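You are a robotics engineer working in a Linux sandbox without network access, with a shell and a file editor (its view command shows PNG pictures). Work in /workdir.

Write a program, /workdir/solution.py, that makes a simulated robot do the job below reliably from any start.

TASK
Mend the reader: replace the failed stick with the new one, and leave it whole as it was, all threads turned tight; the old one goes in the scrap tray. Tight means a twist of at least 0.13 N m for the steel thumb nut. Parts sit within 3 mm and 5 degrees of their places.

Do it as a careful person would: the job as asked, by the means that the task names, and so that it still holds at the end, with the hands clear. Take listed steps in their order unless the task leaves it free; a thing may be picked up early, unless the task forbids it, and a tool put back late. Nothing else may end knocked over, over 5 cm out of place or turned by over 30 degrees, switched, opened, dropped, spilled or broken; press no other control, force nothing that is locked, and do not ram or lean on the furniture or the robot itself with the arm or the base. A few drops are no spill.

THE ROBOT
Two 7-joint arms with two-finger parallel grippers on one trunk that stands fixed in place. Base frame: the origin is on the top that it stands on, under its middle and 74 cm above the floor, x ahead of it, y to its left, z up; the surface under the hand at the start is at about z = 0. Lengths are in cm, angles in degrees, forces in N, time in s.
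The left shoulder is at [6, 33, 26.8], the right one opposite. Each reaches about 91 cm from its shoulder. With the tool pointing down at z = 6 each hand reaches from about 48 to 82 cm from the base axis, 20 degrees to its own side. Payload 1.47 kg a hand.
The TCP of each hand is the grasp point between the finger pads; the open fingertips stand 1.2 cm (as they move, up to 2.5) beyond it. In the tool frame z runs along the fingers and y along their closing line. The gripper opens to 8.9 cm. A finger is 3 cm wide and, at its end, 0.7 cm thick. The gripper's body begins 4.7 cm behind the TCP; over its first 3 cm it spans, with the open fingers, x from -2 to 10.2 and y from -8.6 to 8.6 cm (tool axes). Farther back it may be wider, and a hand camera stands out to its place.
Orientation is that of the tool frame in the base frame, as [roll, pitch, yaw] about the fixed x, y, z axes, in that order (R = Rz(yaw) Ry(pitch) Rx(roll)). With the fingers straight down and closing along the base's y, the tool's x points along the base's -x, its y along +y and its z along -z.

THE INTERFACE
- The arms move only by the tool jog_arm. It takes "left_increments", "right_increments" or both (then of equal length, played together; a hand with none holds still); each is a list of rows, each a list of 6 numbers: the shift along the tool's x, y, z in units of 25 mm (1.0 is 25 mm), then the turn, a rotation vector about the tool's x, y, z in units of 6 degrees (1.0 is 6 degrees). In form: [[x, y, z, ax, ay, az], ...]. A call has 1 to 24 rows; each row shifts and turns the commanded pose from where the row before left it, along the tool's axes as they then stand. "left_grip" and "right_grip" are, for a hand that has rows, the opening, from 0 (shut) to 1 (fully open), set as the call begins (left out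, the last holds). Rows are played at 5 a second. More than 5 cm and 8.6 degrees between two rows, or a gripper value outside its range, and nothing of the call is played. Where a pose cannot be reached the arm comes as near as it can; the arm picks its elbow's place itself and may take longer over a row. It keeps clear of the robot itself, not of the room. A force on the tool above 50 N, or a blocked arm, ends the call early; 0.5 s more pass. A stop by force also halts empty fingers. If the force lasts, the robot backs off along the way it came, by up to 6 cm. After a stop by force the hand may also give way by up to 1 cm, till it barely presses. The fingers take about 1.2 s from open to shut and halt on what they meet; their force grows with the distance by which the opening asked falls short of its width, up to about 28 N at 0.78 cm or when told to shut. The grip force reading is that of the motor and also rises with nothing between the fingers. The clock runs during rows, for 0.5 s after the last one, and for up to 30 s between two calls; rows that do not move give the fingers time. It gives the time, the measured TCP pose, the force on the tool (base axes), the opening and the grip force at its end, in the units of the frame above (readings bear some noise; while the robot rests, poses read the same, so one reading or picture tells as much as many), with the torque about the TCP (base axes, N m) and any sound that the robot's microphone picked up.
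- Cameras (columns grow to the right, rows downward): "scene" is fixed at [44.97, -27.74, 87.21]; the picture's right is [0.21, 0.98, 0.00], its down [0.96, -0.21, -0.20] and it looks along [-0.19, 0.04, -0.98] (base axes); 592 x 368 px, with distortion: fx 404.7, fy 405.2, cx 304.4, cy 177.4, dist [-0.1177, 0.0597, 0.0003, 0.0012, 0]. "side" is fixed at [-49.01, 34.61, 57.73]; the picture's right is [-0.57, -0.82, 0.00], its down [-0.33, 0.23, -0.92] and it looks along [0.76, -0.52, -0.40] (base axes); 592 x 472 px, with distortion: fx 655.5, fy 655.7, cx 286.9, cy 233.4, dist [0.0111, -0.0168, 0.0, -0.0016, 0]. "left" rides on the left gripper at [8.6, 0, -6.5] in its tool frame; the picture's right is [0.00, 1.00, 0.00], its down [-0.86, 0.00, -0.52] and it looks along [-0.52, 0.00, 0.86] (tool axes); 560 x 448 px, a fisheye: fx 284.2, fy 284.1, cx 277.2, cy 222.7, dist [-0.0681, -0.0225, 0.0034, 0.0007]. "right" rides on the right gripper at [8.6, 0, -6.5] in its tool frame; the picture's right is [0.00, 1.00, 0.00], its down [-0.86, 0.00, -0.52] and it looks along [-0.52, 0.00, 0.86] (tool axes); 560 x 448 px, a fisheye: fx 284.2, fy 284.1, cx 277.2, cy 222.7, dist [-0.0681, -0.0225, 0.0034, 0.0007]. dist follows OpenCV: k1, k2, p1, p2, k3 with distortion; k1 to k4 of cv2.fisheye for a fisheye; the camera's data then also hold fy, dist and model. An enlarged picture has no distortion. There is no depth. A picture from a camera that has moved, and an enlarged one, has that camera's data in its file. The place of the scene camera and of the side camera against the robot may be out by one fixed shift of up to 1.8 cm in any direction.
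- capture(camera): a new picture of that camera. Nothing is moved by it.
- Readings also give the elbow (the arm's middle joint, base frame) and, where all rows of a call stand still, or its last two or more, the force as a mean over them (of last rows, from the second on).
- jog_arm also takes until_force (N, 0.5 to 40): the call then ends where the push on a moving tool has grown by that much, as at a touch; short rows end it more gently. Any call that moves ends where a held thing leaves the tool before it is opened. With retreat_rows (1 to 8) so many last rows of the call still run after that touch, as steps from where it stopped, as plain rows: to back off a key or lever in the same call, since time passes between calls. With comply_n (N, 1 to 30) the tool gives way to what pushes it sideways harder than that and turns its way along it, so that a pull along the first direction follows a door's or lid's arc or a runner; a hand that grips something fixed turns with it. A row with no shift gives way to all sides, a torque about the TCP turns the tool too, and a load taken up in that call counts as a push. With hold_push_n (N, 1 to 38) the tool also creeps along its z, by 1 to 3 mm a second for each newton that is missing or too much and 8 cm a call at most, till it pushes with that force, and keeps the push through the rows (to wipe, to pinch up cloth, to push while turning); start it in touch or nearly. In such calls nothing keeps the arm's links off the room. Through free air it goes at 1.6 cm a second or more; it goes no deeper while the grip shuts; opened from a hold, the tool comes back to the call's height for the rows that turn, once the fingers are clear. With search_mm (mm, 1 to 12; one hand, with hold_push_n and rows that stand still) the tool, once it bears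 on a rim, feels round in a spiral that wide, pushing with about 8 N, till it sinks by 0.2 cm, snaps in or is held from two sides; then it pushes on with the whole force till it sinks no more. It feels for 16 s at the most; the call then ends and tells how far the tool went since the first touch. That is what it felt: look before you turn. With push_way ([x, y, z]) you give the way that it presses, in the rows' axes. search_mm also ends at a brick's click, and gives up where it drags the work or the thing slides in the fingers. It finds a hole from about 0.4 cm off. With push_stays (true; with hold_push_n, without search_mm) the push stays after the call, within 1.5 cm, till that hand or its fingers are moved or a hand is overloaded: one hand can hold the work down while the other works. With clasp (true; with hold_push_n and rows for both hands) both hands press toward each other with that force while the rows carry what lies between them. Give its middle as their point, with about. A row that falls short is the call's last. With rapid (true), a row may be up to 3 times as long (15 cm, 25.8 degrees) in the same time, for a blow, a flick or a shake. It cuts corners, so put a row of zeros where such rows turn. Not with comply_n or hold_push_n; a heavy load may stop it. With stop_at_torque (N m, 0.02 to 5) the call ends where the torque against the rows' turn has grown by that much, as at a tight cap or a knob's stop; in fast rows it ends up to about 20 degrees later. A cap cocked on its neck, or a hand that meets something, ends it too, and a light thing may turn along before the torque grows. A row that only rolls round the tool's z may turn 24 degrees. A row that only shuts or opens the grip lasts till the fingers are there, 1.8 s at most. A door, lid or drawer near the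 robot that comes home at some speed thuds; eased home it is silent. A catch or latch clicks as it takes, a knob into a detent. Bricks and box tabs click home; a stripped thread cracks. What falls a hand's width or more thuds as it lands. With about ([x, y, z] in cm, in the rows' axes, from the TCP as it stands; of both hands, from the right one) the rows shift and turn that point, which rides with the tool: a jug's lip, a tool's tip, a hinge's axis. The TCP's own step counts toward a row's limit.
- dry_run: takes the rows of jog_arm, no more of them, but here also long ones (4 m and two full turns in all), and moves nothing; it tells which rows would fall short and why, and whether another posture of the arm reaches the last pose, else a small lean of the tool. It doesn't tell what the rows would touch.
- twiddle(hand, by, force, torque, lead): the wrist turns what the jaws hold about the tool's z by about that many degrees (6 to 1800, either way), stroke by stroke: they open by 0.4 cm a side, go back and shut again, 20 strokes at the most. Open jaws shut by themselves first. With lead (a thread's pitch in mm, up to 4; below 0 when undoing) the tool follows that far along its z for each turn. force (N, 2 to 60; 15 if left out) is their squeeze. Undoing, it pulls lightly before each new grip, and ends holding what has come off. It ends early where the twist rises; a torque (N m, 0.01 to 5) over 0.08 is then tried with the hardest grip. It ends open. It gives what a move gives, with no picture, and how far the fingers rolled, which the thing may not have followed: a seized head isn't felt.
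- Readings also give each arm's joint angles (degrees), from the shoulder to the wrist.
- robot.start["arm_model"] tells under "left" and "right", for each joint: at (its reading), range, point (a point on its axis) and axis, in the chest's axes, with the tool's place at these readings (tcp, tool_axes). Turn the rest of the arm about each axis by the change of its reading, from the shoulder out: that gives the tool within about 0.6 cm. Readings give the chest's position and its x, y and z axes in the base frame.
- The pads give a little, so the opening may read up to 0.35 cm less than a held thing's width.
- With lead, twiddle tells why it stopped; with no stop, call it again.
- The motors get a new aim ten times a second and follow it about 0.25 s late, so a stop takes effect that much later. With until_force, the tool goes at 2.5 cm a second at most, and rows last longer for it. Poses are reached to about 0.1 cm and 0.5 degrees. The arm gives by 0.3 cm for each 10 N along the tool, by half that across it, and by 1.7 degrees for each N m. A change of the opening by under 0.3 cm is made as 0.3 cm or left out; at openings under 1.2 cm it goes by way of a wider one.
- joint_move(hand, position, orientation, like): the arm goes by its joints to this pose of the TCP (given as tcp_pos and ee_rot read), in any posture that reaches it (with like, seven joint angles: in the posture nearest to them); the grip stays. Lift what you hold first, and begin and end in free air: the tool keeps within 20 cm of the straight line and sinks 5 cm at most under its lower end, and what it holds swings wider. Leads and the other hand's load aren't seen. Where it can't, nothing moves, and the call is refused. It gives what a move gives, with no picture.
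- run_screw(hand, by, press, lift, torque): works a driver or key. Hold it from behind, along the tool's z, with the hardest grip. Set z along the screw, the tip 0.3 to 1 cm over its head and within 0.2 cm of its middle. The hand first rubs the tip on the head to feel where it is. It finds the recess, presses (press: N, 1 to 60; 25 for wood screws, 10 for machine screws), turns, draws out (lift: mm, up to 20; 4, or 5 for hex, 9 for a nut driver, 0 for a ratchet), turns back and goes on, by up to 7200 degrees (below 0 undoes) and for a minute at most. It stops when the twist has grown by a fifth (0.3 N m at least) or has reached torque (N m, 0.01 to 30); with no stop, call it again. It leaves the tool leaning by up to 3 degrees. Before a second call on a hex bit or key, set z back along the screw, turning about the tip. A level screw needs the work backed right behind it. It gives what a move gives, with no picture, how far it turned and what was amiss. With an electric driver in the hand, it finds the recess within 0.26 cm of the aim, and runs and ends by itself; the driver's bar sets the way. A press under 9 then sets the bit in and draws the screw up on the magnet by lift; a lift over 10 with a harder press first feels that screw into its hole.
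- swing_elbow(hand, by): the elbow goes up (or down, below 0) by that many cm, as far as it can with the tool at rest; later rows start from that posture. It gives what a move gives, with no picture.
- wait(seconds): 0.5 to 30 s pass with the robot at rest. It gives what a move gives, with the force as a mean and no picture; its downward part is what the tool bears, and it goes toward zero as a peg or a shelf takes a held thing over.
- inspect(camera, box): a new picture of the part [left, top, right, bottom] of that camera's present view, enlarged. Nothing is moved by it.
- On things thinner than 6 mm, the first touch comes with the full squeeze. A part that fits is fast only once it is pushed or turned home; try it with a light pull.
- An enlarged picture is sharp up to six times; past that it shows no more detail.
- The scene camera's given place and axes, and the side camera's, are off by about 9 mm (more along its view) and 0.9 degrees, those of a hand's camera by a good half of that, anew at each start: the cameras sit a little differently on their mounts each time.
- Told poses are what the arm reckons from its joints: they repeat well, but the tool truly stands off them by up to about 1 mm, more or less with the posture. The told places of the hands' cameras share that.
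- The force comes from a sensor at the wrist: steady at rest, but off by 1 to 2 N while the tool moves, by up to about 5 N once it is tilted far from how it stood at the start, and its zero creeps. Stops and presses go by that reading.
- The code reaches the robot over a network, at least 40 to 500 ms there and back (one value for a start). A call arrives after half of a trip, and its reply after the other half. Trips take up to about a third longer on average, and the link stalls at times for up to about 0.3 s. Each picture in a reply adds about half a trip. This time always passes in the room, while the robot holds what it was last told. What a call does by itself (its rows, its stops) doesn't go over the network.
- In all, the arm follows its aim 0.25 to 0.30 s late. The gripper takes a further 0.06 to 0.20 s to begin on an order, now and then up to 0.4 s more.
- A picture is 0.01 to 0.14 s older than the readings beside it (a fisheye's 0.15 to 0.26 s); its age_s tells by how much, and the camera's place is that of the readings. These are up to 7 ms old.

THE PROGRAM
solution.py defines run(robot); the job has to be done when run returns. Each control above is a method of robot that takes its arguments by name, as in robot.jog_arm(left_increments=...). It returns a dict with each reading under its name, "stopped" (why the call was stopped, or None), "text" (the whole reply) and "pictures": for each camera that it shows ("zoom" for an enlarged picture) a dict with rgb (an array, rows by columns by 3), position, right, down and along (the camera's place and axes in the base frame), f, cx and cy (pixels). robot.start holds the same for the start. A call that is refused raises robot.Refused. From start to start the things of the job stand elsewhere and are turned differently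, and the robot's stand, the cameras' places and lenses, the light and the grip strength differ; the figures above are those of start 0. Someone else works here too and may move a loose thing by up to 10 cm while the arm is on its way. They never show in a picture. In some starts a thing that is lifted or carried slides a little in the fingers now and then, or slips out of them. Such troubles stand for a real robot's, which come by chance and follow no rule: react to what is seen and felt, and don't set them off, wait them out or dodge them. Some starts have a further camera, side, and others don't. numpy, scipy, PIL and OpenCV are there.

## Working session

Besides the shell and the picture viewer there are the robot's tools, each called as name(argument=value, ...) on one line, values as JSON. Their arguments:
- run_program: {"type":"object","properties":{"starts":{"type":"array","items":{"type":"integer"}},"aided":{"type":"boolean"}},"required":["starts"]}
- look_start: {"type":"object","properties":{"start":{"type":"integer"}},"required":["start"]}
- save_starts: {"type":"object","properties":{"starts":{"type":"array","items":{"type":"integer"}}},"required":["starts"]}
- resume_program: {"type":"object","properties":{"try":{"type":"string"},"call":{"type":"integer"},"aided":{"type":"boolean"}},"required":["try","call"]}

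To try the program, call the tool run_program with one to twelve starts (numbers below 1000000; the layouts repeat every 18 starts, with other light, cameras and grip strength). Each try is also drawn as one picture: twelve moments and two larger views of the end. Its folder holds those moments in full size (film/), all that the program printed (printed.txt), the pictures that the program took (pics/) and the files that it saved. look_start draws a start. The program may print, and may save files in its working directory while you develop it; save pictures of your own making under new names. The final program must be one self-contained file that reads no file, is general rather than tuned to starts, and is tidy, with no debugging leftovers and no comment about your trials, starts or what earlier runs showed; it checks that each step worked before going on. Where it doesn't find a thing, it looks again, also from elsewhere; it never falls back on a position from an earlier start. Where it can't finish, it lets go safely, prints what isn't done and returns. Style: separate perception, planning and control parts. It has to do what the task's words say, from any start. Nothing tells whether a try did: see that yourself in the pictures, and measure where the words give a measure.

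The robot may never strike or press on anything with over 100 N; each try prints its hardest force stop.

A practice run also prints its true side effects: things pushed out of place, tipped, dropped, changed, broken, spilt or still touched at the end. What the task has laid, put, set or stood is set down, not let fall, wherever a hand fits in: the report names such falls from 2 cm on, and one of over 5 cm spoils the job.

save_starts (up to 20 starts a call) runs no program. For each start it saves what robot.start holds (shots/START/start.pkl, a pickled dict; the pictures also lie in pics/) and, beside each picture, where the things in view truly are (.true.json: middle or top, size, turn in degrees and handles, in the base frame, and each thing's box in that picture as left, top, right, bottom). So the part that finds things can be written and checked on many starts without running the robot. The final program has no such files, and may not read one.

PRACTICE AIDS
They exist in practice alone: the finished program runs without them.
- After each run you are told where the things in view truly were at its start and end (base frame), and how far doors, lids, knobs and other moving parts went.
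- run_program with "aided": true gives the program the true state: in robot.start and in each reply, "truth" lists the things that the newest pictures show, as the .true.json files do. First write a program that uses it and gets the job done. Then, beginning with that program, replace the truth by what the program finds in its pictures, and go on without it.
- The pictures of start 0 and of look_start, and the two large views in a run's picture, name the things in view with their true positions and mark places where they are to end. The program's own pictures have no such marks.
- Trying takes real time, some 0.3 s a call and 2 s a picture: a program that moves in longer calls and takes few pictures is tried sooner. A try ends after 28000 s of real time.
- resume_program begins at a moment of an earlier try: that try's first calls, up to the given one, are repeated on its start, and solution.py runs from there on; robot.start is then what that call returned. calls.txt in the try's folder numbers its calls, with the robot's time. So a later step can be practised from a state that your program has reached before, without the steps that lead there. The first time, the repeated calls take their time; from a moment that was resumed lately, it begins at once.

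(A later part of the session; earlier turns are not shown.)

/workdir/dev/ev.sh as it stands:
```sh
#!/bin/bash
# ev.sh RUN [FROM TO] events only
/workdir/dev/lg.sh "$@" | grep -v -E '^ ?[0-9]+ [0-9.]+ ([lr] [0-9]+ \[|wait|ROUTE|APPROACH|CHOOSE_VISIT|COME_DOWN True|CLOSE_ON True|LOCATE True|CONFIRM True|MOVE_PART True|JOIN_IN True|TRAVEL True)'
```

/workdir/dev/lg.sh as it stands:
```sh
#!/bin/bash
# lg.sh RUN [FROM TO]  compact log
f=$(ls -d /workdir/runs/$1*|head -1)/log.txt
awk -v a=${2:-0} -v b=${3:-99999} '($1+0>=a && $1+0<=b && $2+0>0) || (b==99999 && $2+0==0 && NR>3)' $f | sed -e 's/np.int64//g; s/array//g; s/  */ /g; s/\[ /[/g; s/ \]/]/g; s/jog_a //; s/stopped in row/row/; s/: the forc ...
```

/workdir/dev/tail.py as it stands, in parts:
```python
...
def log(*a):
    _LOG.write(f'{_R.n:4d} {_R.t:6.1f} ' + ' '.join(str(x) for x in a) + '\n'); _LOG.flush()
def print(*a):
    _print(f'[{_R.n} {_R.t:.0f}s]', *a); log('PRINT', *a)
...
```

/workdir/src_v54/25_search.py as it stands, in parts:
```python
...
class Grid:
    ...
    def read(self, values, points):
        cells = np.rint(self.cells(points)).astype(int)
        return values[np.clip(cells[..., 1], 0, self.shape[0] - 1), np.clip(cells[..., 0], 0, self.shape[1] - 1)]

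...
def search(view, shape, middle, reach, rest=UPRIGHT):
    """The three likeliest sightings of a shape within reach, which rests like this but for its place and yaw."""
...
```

```bash
cd /workdir && dev/lg.sh 054_start192 372 395 | cut -c1-200; echo ...; dev/ev.sh 054_start192 395 527 | cut -c1-160 | head -40; dev/lg.sh 054_start192 515 528 | cut -c1-200
```

```text
 372 649.5 joint r 1 [0 0 0 0 0 0] -> [-35.57, -56.98, 33.97] [-179.9, -0.1, -150.0] F [-0.1, 0.3, 0.4] T [-0.05, 0.0, 0.01] w 0.0 q [-130 0 -20 98 0 81 0] 
 372 649.5 ROUTE ('right', ([-39.03, -59.02, 34.]), 'top 34.0 cost 0.0')
 373 651.6 r 7 [4.01 -0.01 0 -0.03 -0.03 0] -> [-38.98, -59.0, 33.99] [-179.9, -0.1, -150.0] F [-0.2, 0.5, 0.4] T [-0.07, -0.03, 0.01] w 0.0 
 373 651.6 TRAVEL True
 373 651.6 ===== 7 put the plug aside
 373 651.6 ROUTE ('left', ([25.29, -11.14, 7.2]), 'top 8.8 cost 0.6')
 373 651.6 APPROACH (([64., 0., 3., 98., -0., 81., -104.]), '0.0')
 374 657.2 l 24 [-3.42 -0.69 -1.67 23.04 0.1 84.51] -> [28.52, -3.72, 8.78] [179.7, 15.3, 42.4] F [-0.9, -1.2, -1.4] T [0.14, -0.08, -0.01] w 1.48 q [130 31 -81 133 58 58 53] 
 375 662.5 l 24 [-0.82 3.26 0.22 26.17 0.11 96.62] -> [27.35, -7.26, 8.83] [-180.0, 14.9, -57.4] F [-0.1, -0.8, -1.2] T [0.16, 0.0, -0.03] w 1.48 q [114 33 -59 113 30 68 -18] 
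 376 667.9 l 24 [3.31 0.6 -0.89 25.98 0.11 96.67] -> [25.59, -10.8, 8.79] [179.9, 14.9, -157.6] F [-1.0, -0.8, -0.9] T [0.13, -0.18, 0.01] w 1.48 q [118 21 -48 125 1 42 -87] 
 377 669.7 l 6 [0.77 -0.34 1.47 3.24 0.01 12.09] -> [25.32, -11.25, 7.18] [-179.9, 15.0, -170.1] F [-1.3, -1.0, -0.6] T [0.14, -0.21, 0.03] w 1.48 
 377 669.7 TRAVEL True
 378 669.7 RATE second nut left 0.98 [26.33 -10.98 0] yaw -170.3 moved [0.02 0.02 0 0 0 0] 
 378 669.7 LOCATE True
 379 669.7 REFIT plug on left True rating 0.80 moved [0.07 -0.02 -0.1 -0.01 6.08 0] 
 380 671.4 l 4 [1.09 0.08 1.65 -0.03 -6.1 0.17] -> [24.95, -11.24, 5.3] [-179.8, 21.0, -170.5] F [-1.3, -1.0, -0.6] T [0.15, -0.22, 0.04] w 1.48 
 381 673.4 l 11 [0.3 0 0.78 0 0 0] force=4.5 -> [24.93, -11.26, 4.96] [-179.8, 21.0, -170.5] F [-1.3, -1.0, -0.2] T [0.14, -0.19, 0.04] w 1.48 STOP row 8 (left hand) touch
 382 674.6 wait ([-1.2, -1.0, -0.5], [0.13, -0.2, 0.04]) ([0.0, 0.4, 0.6], [-0.05, 0.0, 0.0]) 
 383 679.0 l 19 [0.07 0 0.19 0 0 0] -> [24.9, -11.41, 4.95] [-179.7, 21.1, -170.5] F [-1.4, -2.3, 3.2] T [0.11, -0.21, 0.03] w 1.48 
 384 679.9 l 2 [-0.02 -0.14 -0.2 0.1 -0.1 0] -> [24.89, -11.4, 4.95] [179.9, 21.1, -170.6] F [-1.1, -1.2, -0.2] T [0.15, -0.19, 0.04] w 1.48 
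 385 681.2 l 7 [0.18 0 0.46 0 0 0] force=4.5 -> [24.89, -11.41, 4.95] [-180.0, 21.1, -170.6] F [-1.1, -1.0, -0.3] T [0.15, -0.17, 0.05] w 1.48 STOP row 4 (left hand) touch
 386 682.4 wait ([-1.0, -1.0, -0.4], [0.16, -0.18, 0.04]) ([-0.3, 0.7, 0.3], [-0.11, -0.03, 0.0]) 
 387 683.4 l 2 [-0.18 0 -0.47 0 0 0] -> [24.89, -11.37, 5.43] [-180.0, 21.1, -170.6] F [-1.2, -1.2, -0.8] T [0.17, -0.21, 0.04] w 1.48 
 388 684.5 l 3 [0.03 0.29 0.13 -0.11 0.02 -0.26] -> [24.85, -11.08, 5.31] [-180.0, 21.1, -170.1] F [-0.8, -1.1, -0.8] T [0.15, -0.17, 0.04] w 1.48 
 389 686.6 l 11 [0.31 0 0.79 0 0 0] force=4.5 -> [24.81, -11.13, 4.95] [-180.0, 21.1, -170.1] F [-1.1, -1.0, -0.2] T [0.17, -0.18, 0.04] w 1.48 STOP row 8 (left hand) touch
 390 687.8 wait ([-1.1, -1.1, -0.4], [0.17, -0.19, 0.04]) ([-0.1, 0.5, 0.3], [-0.08, 0.0, 0.01]) 
 391 692.2 l 19 [0.07 0 0.19 0 0 0] -> [24.86, -11.33, 4.94] [-179.7, 21.2, -170.0] F [-0.4, -2.3, 3.2] T [0.13, -0.24, 0.03] w 1.48 
 392 693.1 l 2 [-0.08 -0.21 -0.17 0.26 -0.1 -0.09] -> [24.85, -11.32, 4.94] [-179.8, 21.2, -170.0] F [-1.0, -0.7, -0.1] T [0.16, -0.18, 0.05] w 1.48 
 393 694.5 l 7 [0.18 0 0.45 0 0 0] force=4.5 -> [24.9, -11.35, 4.94] [-179.7, 21.2, -170.0] F [-1.1, -0.9, -0.3] T [0.14, -0.18, 0.04] w 1.48 STOP row 4 (left hand) touch
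 394 695.6 wait ([-1.0, -0.9, -0.4], [0.14, -0.18, 0.04]) ([0.0, 0.4, 0.3], [-0.06, 0.01, 0.0]) 
 395 696.6 l 2 [-0.18 0 -0.47 0 0 0] -> [24.86, -11.29, 5.46] [-179.7, 21.2, -170.0] F [-0.9, -0.9, -0.8] T [0.14, -0.18, 0.04] w 1.48 
...
 419 736.9 THREAD_ON False
 419 736.9 SLIDE_ON False
 420 738.1 MOVE_PART False
 422 740.0 RATE second nut left 0.44 [26.34 -11.91 0] yaw -170.3 moved [0.14 0.92 0 0 0 0] 
 424 740.0 RATE second nut left 0.97 [26.51 -11.85 0] yaw -170.3 moved [-0.09 -0.02 0 0 0 0] 
 425 740.0 REFIT plug on left True rating 0.81 moved [0.01 0.04 0.09 0.03 -0.42 0] 
 465 807.2 THREAD_ON False
 465 807.2 SLIDE_ON False
 466 808.3 MOVE_PART False
 468 810.3 RATE second nut left 0.49 [26.58 -12.73 0] yaw -170.3 moved [0.08 0.89 0 0 0 0] 
 470 810.3 RATE second nut left 0.98 [26.67 -12.62 0] yaw -170.3 moved [-0.07 -0.01 0 0 0 0] 
 471 810.3 REFIT plug on left True rating 0.80 moved [0 0.01 0.07 0.01 -0.44 0] 
 511 877.0 THREAD_ON False
 511 877.0 SLIDE_ON False
 512 878.1 MOVE_PART False
 514 880.1 RATE second nut left 0.43 [26.7 -13.49 0] yaw -170.3 moved [0.12 0.85 0 0 0 0] 
 516 880.1 RATE second nut left 0.98 [26.78 -13.43 0] yaw -170.3 moved [-0.11 0.02 0 0 0 0] 
 517 880.1 REFIT plug on left True rating 0.81 moved [-0.01 -0.01 0.04 0.03 -0.14 0] 
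 523 892.1 THREAD_ON True
 524 893.7 SLIDE_ON True
 527 896.4 REFIT plug on second nut True rating 0.94 moved [-0.1 -0.02 0.01 0 0.02 0] 
 527 896.4 ===== 8 draw the old stick from its socket
 516 880.1 RATE second nut left 0.98 [26.78 -13.43 0] yaw -170.3 moved [-0.11 0.02 0 0 0 0] 
 516 880.1 LOCATE True
 517 880.1 REFIT plug on left True rating 0.81 moved [-0.01 -0.01 0.04 0.03 -0.14 0] 
 518 882.1 l 4 [0.65 -0.81 1.78 0.04 0.19 0.02] -> [25.4, -13.7, 5.16] [-180.0, 20.4, -170.2] F [-0.8, -0.9, -0.6] T [0.13, -0.16, 0.05] w 1.48 
 519 884.2 l 11 [0.3 0 0.82 0 0 0] force=4.5 -> [25.35, -13.69, 4.79] [179.9, 20.4, -170.2] F [-0.9, -0.8, -0.2] T [0.15, -0.15, 0.05] w 1.48 STOP row 8 (left hand) touch
 520 885.4 wait ([-0.9, -1.0, -0.5], [0.16, -0.16, 0.05]) ([-0.2, 0.6, -0.2], [-0.09, -0.01, 0.01]) 
 521 889.8 l 19 [0.07 0 0.19 0 0 0] -> [25.44, -13.66, 4.56] [-179.8, 20.0, -170.1] F [-0.8, -1.2, -0.7] T [0.17, -0.16, 0.05] w 1.48 
 522 890.7 l 2 [-0.08 0.01 0.06 0.27 0.4 -0.09] -> [25.44, -13.67, 4.56] [-179.8, 20.0, -170.1] F [-0.8, -1.1, -0.7] T [0.16, -0.16, 0.05] w 1.48 
 523 892.1 l 4 [0.09 0 0.25 0 0 0] force=4.5 -> [25.47, -13.65, 4.29] [-179.8, 20.0, -170.1] F [-0.9, -1.0, -0.7] T [0.15, -0.18, 0.05] w 1.48 
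 523 892.1 THREAD_ON True
 524 893.7 l 5 [0.14 0 0.37 0 0 0] force=7 -> [25.48, -13.71, 3.91] [-179.7, 20.0, -170.1] F [-0.8, -1.4, -0.3] T [0.16, -0.16, 0.06] w 1.48 
 524 893.7 SLIDE_ON True
 525 894.8 l 1 [0 0 0 0 0 0] grip=2.6 -> [25.49, -13.7, 3.91] [-179.7, 19.5, -170.1] F [-0.7, -1.1, -0.9] T [0.16, -0.15, 0.05] w 2.56 
 526 896.4 l 5 [-1.53 -0.02 -4.23 0 0 0] -> [25.51, -13.6, 8.44] [-179.7, 19.5, -170.1] F [-0.8, -1.1, -0.9] T [0.17, -0.17, 0.05] w 2.56 q [100 20 -28 122 -17 39 -83] 
 527 896.4 REFIT plug on second nut True rating 0.94 moved [-0.1 -0.02 0.01 0 0.02 0] 
 527 896.4 CONFIRM True
 527 896.4 MOVE_PART True
 527 896.4 ===== 8 draw the old stick from its socket
 527 896.4 CHOOSE_VISIT ('left', (7))
 527 896.4 ROUTE ('left', ([32.81, -4.51, 12.]), 'top 12.0 cost 0.1')
 527 896.4 APPROACH (([54., -3., 1., 102., 0., 81., -41.]), '0.0')
 528 900.7 l 17 [-11.52 1.49 -1.5 -12.92 19.54 -73.74] -> [32.83, -4.45, 12.02] [-180.0, -0.1, -95.0] F [-0.3, -1.1, -1.4] T [0.17, -0.05, 0.0] w 2.56 q [90 8 -37 128 7 46 -46] 
 528 900.7 TRAVEL True
```

```bash
cd /workdir && cat src/46_handler.py
```

```text
class Handler(Scout):
    """Takes parts, carries them and sets them down."""

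    HOVER, LOAD_HOVER = 4.5, 3.0    # how far over its work a hand stops to look, empty and with a load
    TRIES = ((0, 0), (0, 0.1), (0, -0.1), (0.12, 0), (-0.12, 0))

    def __init__(self, robot):
        super().__init__(robot)
        self.half_turns = collections.Counter()     # how often running each part was laid on its side

    def goals(self, places, grasp):
        """The tool poses that put a part, held like this, in each place, and their costs."""
        tools = np.array([self.world.at(place) for place in places]) @ grasp
        drops = [0.4 if place.parent in NUTS else 0.05 if place.parent else 1.15 for place in places]
        return tools, [place.cost for place in places] + table_costs(tools, drops)

    def ways_to_hold(self, name, places):
        """The grasps of a part where it is: (spin of the part, grasp, cost)."""
        world = self.world
        if name in self.fallen:
            options = fallen_grasps(name, world.pose(name), world.solids(without=[name]), self.planner.random)
            return [(spin, grasp, cost + self.goals(places, grasp)[1].min()) for spin, grasp, cost in options]
        free_yaw = not SHAPES[name].repeat and world.root(name) != "reader"
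        return [(turn(z=yaw), *grasp) for yaw in range(0, 360, 30 if free_yaw else 360) for grasp in grasps_of(name)]

    def reach_for(self, name, places=(), swing=0.0, place_swing=0.0):
        """Brings an open hand over a part and measures it; gives the arm and the grasp.

        places: where the part may have to go next.
        """
        world = self.world
        for _ in range(5):
            options = self.ways_to_hold(name, places)
            hand, index, fold = self.planner.choose_pick(
                [world.pose(name) @ spin @ grasp for spin, grasp, _ in options], swing=swing,
                goals=(lambda k: self.goals(places, options[k][1])) if places else None, goal_swing=place_swing,
                extra=np.array([cost for _, _, cost in options]))
            spin, grasp, _ = options[index]
            world.put(name, world.offset(name) @ spin, world.parent(name))
            arm, tool = self.use(hand), world.pose(name) @ grasp
            arm.grip(GRASPS[name].opening)
            focus = world.pose(name) if world.root(name) == "reader" else None
            with self.planner.folded(fold):
                arrived = self.travel(arm, raised(tool, self.HOVER), tool, swing)
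            if arrived and self.locate(arm, name, focus):
                return arm, grasp
        raise Unreachable(f"no hand gets over the {name}")

    def come_down(self, arm, tool, way=UP):
        """Brings the fingers round a part, from that side; tells whether they got there freely."""
        above = shift(*2.4 * unit(way - way @ tool[:3, 1] * tool[:3, 1])) @ tool
        if not arm.feel(above, 6, 0.5) and arm.is_at(above):
            arm.settle(above)
            arm.zero_force()
            if arm.is_at(tool, 0.12 if arm.feel(tool, 5, 0.4) else 0.25):
                return True
        arm.dead_ends.append(tool)
        return False

    def close_on(self, arm, grasp):
        """Shuts the fingers hard; tells whether they hold something of the grasp's width."""
        arm.grip(grasp.width - 1)
        return abs(arm.opening - grasp.width) < 0.25

    def attach(self, arm, name, tool):
        """Notes that the fingers shut on the part at this tool pose, which centred and squared it."""
        held = inverse(tool) @ self.world.pose(name)
        square = turn(y=np.degrees(np.arctan2(held[0, 2], held[2, 2]))) @ turn(z=0 if held[1, 1] > 0 else 180)
        self.world.put(name, shift(held[0, 3], 0, held[2, 3]) @ square, arm.name)

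    def release(self, arm, place):
        name, topples = arm.load, place.parent is None and lean_of(place.offset) < 45
        self.world.put(name, levelled(place.offset) if topples else place.offset, place.parent)
        self.fallen.pop(name, None)
        self.half_turns[name] = 0 if place.parent or topples else self.half_turns[name] + 1
        arm.grip(GRASPS[name].opening)
        arm.rise(self.HOVER)

    def lift(self, arm, name):
        """Lifts what the fingers have shut on; puts it back and tells so if the reader comes along."""
        tool, parent, offset = arm.pose, self.world.parent(name), self.world.offset(name)
        self.attach(arm, name, tool)
        arm.feel(raised(tool, 2.2), 9, 0.25)
        if arm.push[2] > -4:
            return True
        arm.feel(tool, 8, 0.3)
        self.world.put(name, offset, parent)
        return False

    def take(self, name, places, place_swing=0.0):
        """Picks a part up; gives the arm that has it."""
        catches = misses = 0
        for _ in range(4):
            arm, grasp = self.reach_for(name, places, place_swing=place_swing)
            is_down = self.come_down(arm, self.world.pose(name) @ grasp)
            gripped = is_down and self.close_on(arm, GRASPS[name])
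            if gripped and self.lift(arm, name):
                return arm
            arm.grip(GRASPS[name].opening)
            arm.rise(self.HOVER)
            catches, misses = catches + gripped, misses + (is_down and not gripped)
            if catches == 2:
                raise Failure(f"the {name} is caught")
            if misses == 2 and self.world.root(name) != "reader":
                raise Dropped(f"the fingers missed the {name}")
        raise Unreachable(f"the {name} could not be picked up")

    def beside(self, arm, tool):
        """A tool pose to one side of this one, from which the camera sees past a long load."""
        offsets = np.array(list(itertools.product((0, -5, 5), (-7, 7))))
        sides = [self.planner.cleared(arm.name, lifted(tool @ shift(*offset), tool[2, 3])) for offset in offsets]
        return sides[self.planner.choose_goal(arm.name, sides, np.abs(offsets[:, 0]) / 3)]

    def carry_to(self, arm, places, swing=0.0):
        """Carries the load over one of its places, measures both and gives that place."""
        world, name = self.world, arm.load
        for _ in range(5):
            tools, costs = self.goals(places, inverse(world.offset(name)))
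            index = self.planner.choose_goal(arm.name, tools, costs, swing)
            place, hover = places[index], raised(tools[index], self.LOAD_HOVER)
            hides_place = place.parent and SHAPES[name].radius > 6
            focus = world.at(place) if place.parent == "reader" and not hides_place else None
            arrived = self.travel(arm, self.beside(arm, hover) if hides_place else hover, tools[index], swing)
            if arrived and (place.parent is None or self.locate(arm, place.parent, focus)):
                self.check_load(arm)
                hover = raised(self.tool_for(arm, world.at(place)), self.LOAD_HOVER)
                if not hides_place or self.follow(arm, self.planner.route(arm.name, hover, hover)[0]):
                    return place
        raise Unreachable(f"the hand does not get over the place for the {name}")

    def check_load(self, arm):
        """Measures how the load sits in the fingers, in which it may have slid or swung."""
        wider = [(STILL, (0.4, 0.08, 0.3, 0, 5, 0), 1.03), (STILL, (1.2, 0, 0.8, 0, 18, 0), 1.13)]
        if SHAPES[arm.load].repeat:     # its many like edges can lead one wide search astray
            wider += [((x, 0, 0, 0, pitch, 0), (0.4, 0.08, 0.4, 0, 6, 0), 1.13)
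                      for x in (-0.5, 0.5) for pitch in (-14, 0, 14)]
        if not self.refit(arm, arm.load, (0.12, 0.06, 0.1, 0, 2, 0), *wider):
            self.shed(arm)

    def shed(self, arm):
        """Lowers a load, however it hangs in the fingers, until the bare table bears it, and lets it go."""
        name, places = arm.load, self.parking.places(arm.load)
        tools, costs = self.goals(places, inverse(self.world.offset(name)))
        index = self.planner.choose_goal(arm.name, tools, costs)
        arm.rise(0.6 * SHAPES[name].radius)
        if not self.travel(arm, lifted(tools[index], arm.pose[2, 3]), tools[index]):
            raise Unreachable(f"the hand does not get over a place for the {name}")
        arm.feel(raised(tools[index], -0.8), 6, 0.3)
        self.release(arm, places[index])
        raise Dropped(f"the {name} had to be put down as it hung in the fingers")

    def tool_for(self, arm, pose):
        return pose @ inverse(self.world.offset(arm.load))

    def height_over(self, arm, pose):
        return self.world.pose(arm.load)[2, 3] - pose[2, 3]

    def set_down(self, arm, pose):
        """Lowers the load to this pose, or until the fingers touch just short of it; tells whether it went."""
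        droop = -carry(self.tool_for(arm, pose), finger_points(arm.opening))[:, 2].min()
        pose = raised(pose, max(droop, 0))
        tool = self.tool_for(arm, pose)
        arm.settle(raised(tool, self.height_over(arm, pose)))
        touched = arm.feel(raised(tool, 0.5), 5, 0.4) or arm.feel(raised(tool, -0.8), 3.5, 0.1)
        return touched and self.height_over(arm, pose) < 0.35 + 0.05 * SHAPES[arm.load].radius

    def thread_on(self, arm, pose, depth):
        """Starts the load on studs or in a hole that it meets so far above this pose."""
        for x, y in self.TRIES:
            tool = self.tool_for(arm, pose @ shift(x, y))
            arm.move(raised(tool, self.height_over(arm, pose)), raised(tool, depth + 0.35), pace=1.5)
            arm.settle(raised(tool, depth + 0.35))
            arm.zero_force()
            for wiggled in (False, True):
                if wiggled:
                    arm.wiggle()
                arm.feel(raised(arm.aim, depth - 0.5 - self.height_over(arm, pose)), 4.5, 0.09)
                if self.height_over(arm, pose) < depth - 0.3:
                    return True
            arm.rise(0.5)
        return False

    def slide_on(self, arm, pose, depth):
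        """Starts the load like that and lowers it all the way; tells whether it is down."""
        if not self.thread_on(arm, pose, depth):
            return False
        arm.feel(raised(arm.aim, -self.height_over(arm, pose) - 0.1), 7, 0.12)
        return self.height_over(arm, pose) < 0.18

    def put_aside(self, arm, pose):
        """Lowers the load to one of its refuges; tells whether it went."""
        if arm.load != "plug" or lean_of(pose) > 45:
            return self.set_down(arm, pose)
        self.slide_on(arm, pose, PIN_LENGTH)
        return self.height_over(arm, pose) < PIN_LENGTH - 0.3

    def refuges(self, name):
        """Where a part can wait.  The plug can't stand on its pin, so it is stood in the bore of a nut."""
        if name == "plug":
            places = [Place(nut, flat(0, 0, NUT_HEIGHT, yaw)) for nut in NUTS for yaw in range(0, 360, 45)]
        else:
            places = self.parking.places(name)
        if name not in self.fallen or SHAPES[name].repeat:
            return places
        if name in NUTS:    # let go aslant, it topples on its face; one held upside down is put down as it is
            leans = (-40, -20, 20, 40) + (180,) * (self.world.parent(name) in HANDS)
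            places += [Place(None, place.offset @ aslant(name, lean), place.cost + min(abs(lean), 80) / 20)
                       for place in places[:25] for lean in leans]
        return places + self.halfway_places(name)

    def halfway_places(self, name):
        """Where a round part that one grasp can't right is laid on its side, so that the next one can."""
        spots = [place.offset for place in self.parking.places(name, 40)]
        costs = self.planner.ease_of([spot @ shift(-2, 0, 2.6) @ pointing_down(0, -60) for spot in spots])
        costs = (costs - costs.min()) / 2 + 4 * min(self.half_turns[name], 2)
        return [Place(None, spots[k] @ aslant(name, -lean) @ turn(z=spin), costs[k] + lean / 18)
                for k in np.argsort(costs)[:12] for lean in (90, 112) for spin in (0, 180)]

    def drag(self, name):
        """Draws a loose part that no hand can take out into the open, with shut fingers on its top."""
        self.map_round(name)
        world, planner, pose = self.world, self.planner, self.world.pose(name)
        top = [*carry(pose, (0, 0, SHAPES[name].face / 2))[:2], carry(pose, SHAPES[name].corners())[:, 2].max()]
        options = top_presses(top, (15, 30), world.solids(without=[name]))
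        if not options:
            raise Failure(f"the fingers can't get at the {name} at all")
        tools, _, extra = map(np.array, zip(*options))
        shifts, costs = self.parking.drags(name)
        costs += np.min([planner.ease_of(shifts @ shift(*top[:2], 3) @ pointing_down(yaw_of(pose) + azimuth))
                         for azimuth in (0, 180)], 0)
        hand, index = planner.choose_visit(tools, goals=lambda k: (shifts @ tools[k], costs), extra=extra)
        arm = self.use(hand)
        arm.grip(2.5)
        if self.travel(arm, raised(tools[index], self.HOVER), tools[index]) and self.locate(arm, name):
            tool = shift(*place_of(world.pose(name)) - place_of(pose)) @ tools[index]
            way = shifts[planner.choose_goal(hand, shifts @ tool, costs)]
            arm.grip(0)
            if not arm.feel(raised(tool, 0.8), 6, 0.5) and arm.feel(raised(tool, -0.5), 3, 0.1):
                arm.glide([way @ arm.aim], 0.4, hold_push_n=5, push_way=(-UP @ tool[:3, :3]).tolist())
                world.move(name, way @ world.pose(name))
            arm.rise(self.HOVER)
            arm.grip(GRASPS[name].opening)
            self.find_fallen(name)

    def move_part(self, name, places, lower, swing=0.0):
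        """One try to put a part, which a hand may have already, in one of its places."""
        arm = self.arms.get(self.world.parent(name)) or self.take(name, places, swing)
        place = self.carry_to(arm, places, swing)
        if lower(arm, self.world.at(place)):
            self.release(arm, place)
            return self.confirm(arm, name)
        arm.rise(2.5)
        if place.parent is None:
            self.floor.block(carry(place.offset, SHAPES[name].corners()))
        return False

    def transfer(self, name, places=None, lower=None, swing=0.0):
        """Puts a part in one of its places, or aside if none is given.

        A part that fell, that no hand brings there in one go or that won't go in twice is first put aside,
        and one that can't even be put aside is first shed or dragged.
        lower: brings an arm's load down to a pose and tells whether it went.
        """
        detour, stuck, misses = False, False, 0
        for _ in range(12):
            aside = places is None or detour or name in self.fallen
            try:
                if stuck:
                    stuck = detour = False
                    if self.world.parent(name) in HANDS:
                        self.shed(self.arms[self.world.parent(name)])
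                    self.drag(name)
                elif aside:
                    detour = not self.move_part(name, self.refuges(name), self.put_aside)
                    if places is None and not detour:
                        return
                elif self.move_part(name, places, lower, swing):
                    return
                else:
                    misses += 1
                    detour = misses % 2 == 0
            except Dropped as drop:
                print(f"Trouble: {drop}; looking for it.")
                self.find_fallen(name)
            except Unreachable as trouble:
                print(f"Trouble: {trouble}; trying another way.")
                detour, stuck = True, aside and self.world.parent(name) in (None, *HANDS)
        raise Failure(f"the {name} does not go into its place")

    def confirm(self, arm, name):
        """Looks whether a part that was let go stands in its place; if not, it counts as fallen."""
        world = self.world
        place = Place(world.parent(name), world.offset(name))
        if place.parent in ("reader", "tray"):
            self.locate(arm, name, world.pose(name) if place.parent == "reader" else None)
        limits = (0.35, 4) if place.parent == "reader" else (1.0, 8)
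        spans = (0.5, 0.3, 0.2, 0, 2, 0) if "stick" in name else (0.5, 0.5, 0, 0, 0, 3 * bool(SHAPES[name].repeat))
        upright = lean_of(world.pose(name)) < 45
        if not (upright and self.refit(arm, name, spans) and near(name, world.at(place), world.pose(name), *limits)):
            self.find_fallen(name)
            if not (upright and near(name, world.at(place), world.pose(name), *limits)):
                return False
            self.fallen.pop(name, None)
            world.put(name, inverse(world.at(Place(place.parent, UPRIGHT))) @ world.pose(name), place.parent)
        if place.parent and SHAPES[name].repeat < 360:      # it is centred by its bore or pin
            world.put(name, place.offset, place.parent)
        return True
```

```bash
cd /workdir && cat > dev/wig.py <<'E'
import glob,re,sys,collections
tot=collections.defaultdict(list)
for d in sorted(glob.glob('runs/05[0-9]_start*')+glob.glob('runs/04[5-9]_start*')):
    try: L=open(d+'/log.txt').read().splitlines()
    except: continue
    step=None;n=collections.Counter()
    for l in L:
        m=re.search(r'===== (\d+)',l)
        if m: step=int(m.group(1)); n[step]+=0
        if re.search(r'jog_a [lr] 19 \[',l) and 'force=' not in l:
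            v=[float(x) for x in re.search(r'19 \[([^\]]*)\]',l).group(1).split()]
            if max(map(abs,v[:3]))<0.25: n[step]+=1
    for s in (7,10,12,13,14,15,17):
        if s in n: tot[s].append(n[s])
for s,v in tot.items(): print(s,len(v),collections.Counter(v).most_common())
E
python3 dev/wig.py; grep -n "PIN_\|NUT_\|BORE" src/10_parts.py | head -20
```

```text
7 60 [(0, 46), (1, 11), (3, 2), (16, 1)]
10 58 [(0, 50), (1, 6), (20, 1), (120, 1)]
12 56 [(0, 51), (1, 5)]
13 56 [(0, 56)]
14 55 [(0, 40), (1, 13), (2, 2)]
15 54 [(0, 26), (1, 25), (6, 2), (5, 1)]
17 53 [(0, 34), (1, 19)]
14:NUT_HEIGHT, STICK_HEIGHT, PLUG_HEIGHT, PIN_LENGTH, TRAY_FLOOR = 1.1, 0.8, 1.225, 0.8, 0.4
154:    shape = Shape(NUT_HEIGHT, 0, spacing=0.1)
155:    shape.circle(0, 0, NUT_HEIGHT, 1.02, 0.5)
156:    shape.circle(0, 0, NUT_HEIGHT, 0.28)
157:    shape.block(polygon(0, 0, 1.0), 0, NUT_HEIGHT)
158:    shape.paint("grey", (-0.5, 0.5), (-0.5, 0.5), NUT_HEIGHT)
164:    for z, radius, weight in ((PLUG_HEIGHT, 0.68, 0.5), (1.135, 0.74, 0.5), (0, 0.74, 0.5), (-PIN_LENGTH, 0.14, 0.3)):
169:    shape.block(polygon(0, 0, 0.13), -PIN_LENGTH, -0.55)
175:    shape = Shape(NUT_HEIGHT, 0, spacing=0.1)
176:    shape.rod(0, 0, 1.06, 0.08, NUT_HEIGHT - 0.08)
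177:    shape.block(polygon(0, 0, 0.95), 0, NUT_HEIGHT)
178:    for z, paint in ((0, -0.04), (NUT_HEIGHT, NUT_HEIGHT)):
226:    radius, height = (0.75, PLUG_HEIGHT) if name == "plug" else (1.06, NUT_HEIGHT)
```

```bash
cd /workdir && dev/lg.sh 054_start197 720 732 | cut -c1-210; echo; dev/lg.sh 054_start197 842 852 | cut -c1-210; echo; dev/lg.sh 054_start194 832 842 | cut -c1-210; cat runs/054_start197/printed.txt | tail -5; ls runs/054_start197 | grep -v "^o_\|^v_\|^state"
```

```text
 720 1337.0 r 13 [0 0 0 0 0 47.] torque=0.22 grip=1.1 -> [39.51, -12.96, 5.73] [179.8, -0.4, 87.1] F [-0.5, 0.7, -0.4] T [-0.13, -0.13, 0.03] w 2.2 
 721 1338.5 r 3 [0 0 0 0 0 -47.04] grip=2.7 -> [39.44, -13.02, 5.72] [179.7, -0.2, 134.0] F [-0.6, 0.6, -0.6] T [-0.09, -0.09, 0.02] w 2.68 
 722 1342.1 r 13 [0 0 0 0 0 47.] torque=0.22 grip=1.1 -> [39.5, -13.02, 5.79] [179.7, -0.1, 87.0] F [-0.4, 1.1, -0.3] T [-0.12, -0.09, 0.03] w 2.12 
 723 1343.6 r 3 [0 0 0 0 0 -47.11] grip=2.7 -> [39.5, -13.06, 5.77] [179.8, -0.2, 134.6] F [-0.4, 0.7, -0.8] T [-0.1, -0.08, 0.02] w 2.64 
 724 1348.2 r 13 [0 0 0 0 0 47.] torque=0.22 grip=1.1 -> [39.5, -13.02, 5.76] [179.9, -0.3, 87.2] F [-0.5, 0.8, -0.5] T [-0.1, -0.08, 0.11] w 2.16 
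 725 1349.7 r 3 [0 0 0 0 0 -46.92] grip=2.7 -> [39.53, -13.06, 5.76] [179.8, -0.1, 134.1] F [-0.3, 0.6, -0.5] T [-0.08, -0.07, 0.02] w 2.64 
 726 1351.5 r 13 [0 0 0 0 0 47.] torque=0.22 grip=1.1 -> [39.49, -13.01, 5.74] [179.9, -0.1, 131.7] F [0.3, 0.1, -0.7] T [-0.07, -0.09, -0.11] w 2.2 STOP row 4 (right hand): the torque grew by the amount asked;
 727 1353.0 r 3 [0 0 0 0 0 -2.51] grip=2.7 -> [39.48, -12.99, 5.71] [179.9, -0.1, 134.6] F [-0.6, 0.8, -0.6] T [-0.1, -0.1, 0.02] w 2.68 
 728 1354.6 r 13 [0 0 0 0 0 47.] torque=0.22 grip=1.1 -> [39.5, -13.01, 5.71] [179.9, 0.0, 133.4] F [0.3, 0.8, -0.6] T [-0.1, -0.11, -0.08] w 2.2 STOP row 3 (right hand): the torque grew by the amount asked; th
 728 1354.6 RUN_DOWN True
 729 1355.9 r 1 [0 0 0 0 0 0] grip=3.2 -> [39.49, -13.01, 5.71] [179.9, 0.0, 133.4] F [-0.4, 0.7, -0.6] T [-0.1, -0.07, 0.02] w 3.2 
 730 1357.5 r 5 [0 0.01 -4.5 0 0 0] -> [39.45, -13.0, 10.24] [179.9, 0.0, 133.4] F [-0.5, 0.8, -0.6] T [-0.11, -0.08, 0.02] w 3.2 
 731 1357.5 RATE reader right 0.98 [36.74 -5.53 -0.03] yaw -69.7 moved [0.06 -0.01 -0.03 -0.01 -0.06 -0.43] 
 731 1357.5 LOCATE True
 732 1357.5 REFIT first nut on reader True rating 0.94 moved [0 -0.02 0 0 -0.02 0] 
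 732 1357.5 ===== 17 put the second nut on
 732 1357.5 CHOOSE_VISIT ('right', (4))

 842 1554.3 r 13 [0 0 0 0 0 47.] torque=0.22 grip=1.1 -> [33.9, 2.04, 5.78] [179.9, 0.0, 86.7] F [-0.7, 0.7, -0.7] T [-0.09, -0.1, -0.01] w 2.2 
 843 1556.0 r 3 [0 0 0 0 0 -47.05] grip=2.7 -> [33.96, 1.93, 5.69] [-179.9, -0.1, 133.7] F [-0.8, 0.7, -0.7] T [-0.11, -0.11, 0.01] w 2.68 
 844 1559.6 r 13 [0 0 0 0 0 47.] torque=0.22 grip=1.1 -> [33.91, 1.96, 5.72] [-180.0, -0.1, 86.6] F [-1.0, 0.5, -0.8] T [-0.1, -0.12, 0.03] w 2.16 
 845 1561.1 r 3 [0 0 0 0 0 -47.08] grip=2.7 -> [33.92, 1.98, 5.7] [-180.0, -0.1, 133.9] F [-0.7, 0.6, -0.8] T [-0.09, -0.1, 0.01] w 2.68 
 846 1564.6 r 13 [0 0 0 0 0 47.] torque=0.22 grip=1.1 -> [33.92, 1.96, 5.71] [179.9, -0.1, 106.3] F [-1.2, 0.8, -0.8] T [-0.11, -0.11, -0.09] w 2.16 STOP row 9 (right hand): the torque grew by the amount asked;
 847 1566.0 r 3 [0 0 0 0 0 -27.49] grip=2.7 -> [33.87, 1.96, 5.71] [179.9, -0.1, 134.3] F [-0.5, 0.7, -0.6] T [-0.09, -0.09, 0.01] w 2.68 
 848 1567.6 r 13 [0 0 0 0 0 47.] torque=0.22 grip=1.1 -> [33.9, 1.94, 5.71] [179.9, -0.1, 132.8] F [0.0, 0.6, -0.8] T [-0.11, -0.09, -0.08] w 2.16 STOP row 3 (right hand): the torque grew by the amount asked; t
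 848 1567.6 RUN_DOWN True
 849 1568.9 r 1 [0 0 0 0 0 0] grip=3.2 -> [33.87, 1.96, 5.7] [179.9, -0.1, 132.8] F [-0.5, 0.7, -0.7] T [-0.1, -0.08, 0.02] w 3.16 
 850 1570.5 r 5 [0.01 0.01 -4.5 0 0 0] -> [33.92, 1.94, 10.22] [179.9, 0.0, 132.8] F [-0.6, 0.8, -0.9] T [-0.12, -0.11, 0.01] w 3.16 
 851 1570.5 RATE reader right 0.90 [36.72 -5.53 0.01] yaw -69.4 moved [-0.01 0.04 0.01 0.06 -0.01 0.27] 
 851 1570.5 LOCATE True
 852 1570.5 REFIT second nut on reader True rating 0.98 moved [-0.02 -0.02 0 0.01 -0.02 0] 
 852 1570.5 ===== 19 check the work
 852 1570.5 CHOOSE_VISIT ('right', (4))
 852 1570.5 ROUTE ('right', ([36.72, -5.53, 12.]), 'top 12.0 cost 0.0')
 852 1570.5 APPROACH (([41., -13., 1., 112., 0., 81., -69.]), '0.0')

 832 1457.1 r 13 [0 0 0 0 0 47.] torque=0.22 grip=1.1 -> [32.82, 9.56, 5.81] [-179.8, 0.3, 49.6] F [-0.1, 1.2, 0.5] T [-0.19, -0.02, 0.05] w 2.21 
 833 1458.5 r 3 [0 0 0 0 0 -47.06] grip=2.7 -> [32.78, 9.57, 5.8] [180.0, 0.3, 96.8] F [-0.4, 1.2, 0.3] T [-0.17, -0.04, 0.04] w 2.69 
 834 1462.3 r 13 [0 0 0 0 0 47.] torque=0.22 grip=1.1 -> [32.8, 9.56, 5.79] [-179.9, 0.2, 49.9] F [-0.9, 1.5, 0.3] T [-0.19, -0.05, 0.03] w 2.16 
 835 1463.7 r 3 [0 0 0 0 0 -46.99] grip=2.7 -> [32.81, 9.49, 5.8] [180.0, 0.0, 97.0] F [-0.4, 0.9, 0.5] T [-0.15, -0.05, 0.04] w 2.69 
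 836 1468.1 r 13 [0 0 0 0 0 47.] torque=0.22 grip=1.1 -> [32.79, 9.55, 5.79] [-179.9, 0.0, 51.6] F [-1.0, 1.6, 0.4] T [-0.1, -0.02, 0.02] w 2.16 STOP row 13 (right hand): the torque grew by the amount asked; th
 837 1469.5 r 3 [0 0 0 0 0 -45.24] grip=2.7 -> [32.75, 9.57, 5.79] [179.9, 0.1, 97.2] F [-0.4, 1.1, 0.1] T [-0.18, -0.03, 0.03] w 2.69 
 838 1471.7 r 13 [0 0 0 0 0 47.] torque=0.22 grip=1.1 -> [32.79, 9.59, 5.78] [179.9, 0.0, 86.3] F [-0.7, 1.2, 0.5] T [-0.16, -0.04, -0.14] w 2.13 STOP row 5 (right hand): the torque grew by the amount asked; th
 838 1471.7 RUN_DOWN True
 839 1472.9 r 1 [0 0 0 0 0 0] grip=3.2 -> [32.79, 9.59, 5.77] [179.9, 0.0, 86.6] F [-0.6, 0.9, 0.3] T [-0.14, -0.07, 0.04] w 3.16 
 840 1474.5 r 5 [0 0.01 -4.5 0 0 0] -> [32.77, 9.53, 10.26] [179.9, 0.0, 86.6] F [-0.5, 0.9, 0.4] T [-0.14, -0.04, 0.03] w 3.16 
 841 1474.5 RATE reader right 0.87 [30.51 1.96 0.05] yaw -106.5 moved [-0.05 -0.04 0.05 -0.14 0.03 0.12] 
 841 1474.5 LOCATE True
 842 1474.5 REFIT second nut on reader True rating 0.95 moved [0.01 -0.01 0 0 -0.02 0] 
 842 1474.5 ===== 19 check the work
 842 1474.5 CHOOSE_VISIT ('right', (4))
 842 1474.5 ROUTE ('right', ([30.51, 1.96, 12.]), 'top 12.0 cost 0.0')
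 842 1474.5 APPROACH (([55., -10., 0., 109., 0., 81., -19.]), '0.0')
== 17 [732 1358s] put the second nut on
== 18 [750 1386s] tighten the second nut
== 19 [852 1570s] check the work
[857 1584s] The reader is mended.
END calls 857 sim 1584 real 2323 cpu 69
calls.txt
film
film.png
floor.png
log.txt
pics
printed.txt
solution.py
start.pkl
```

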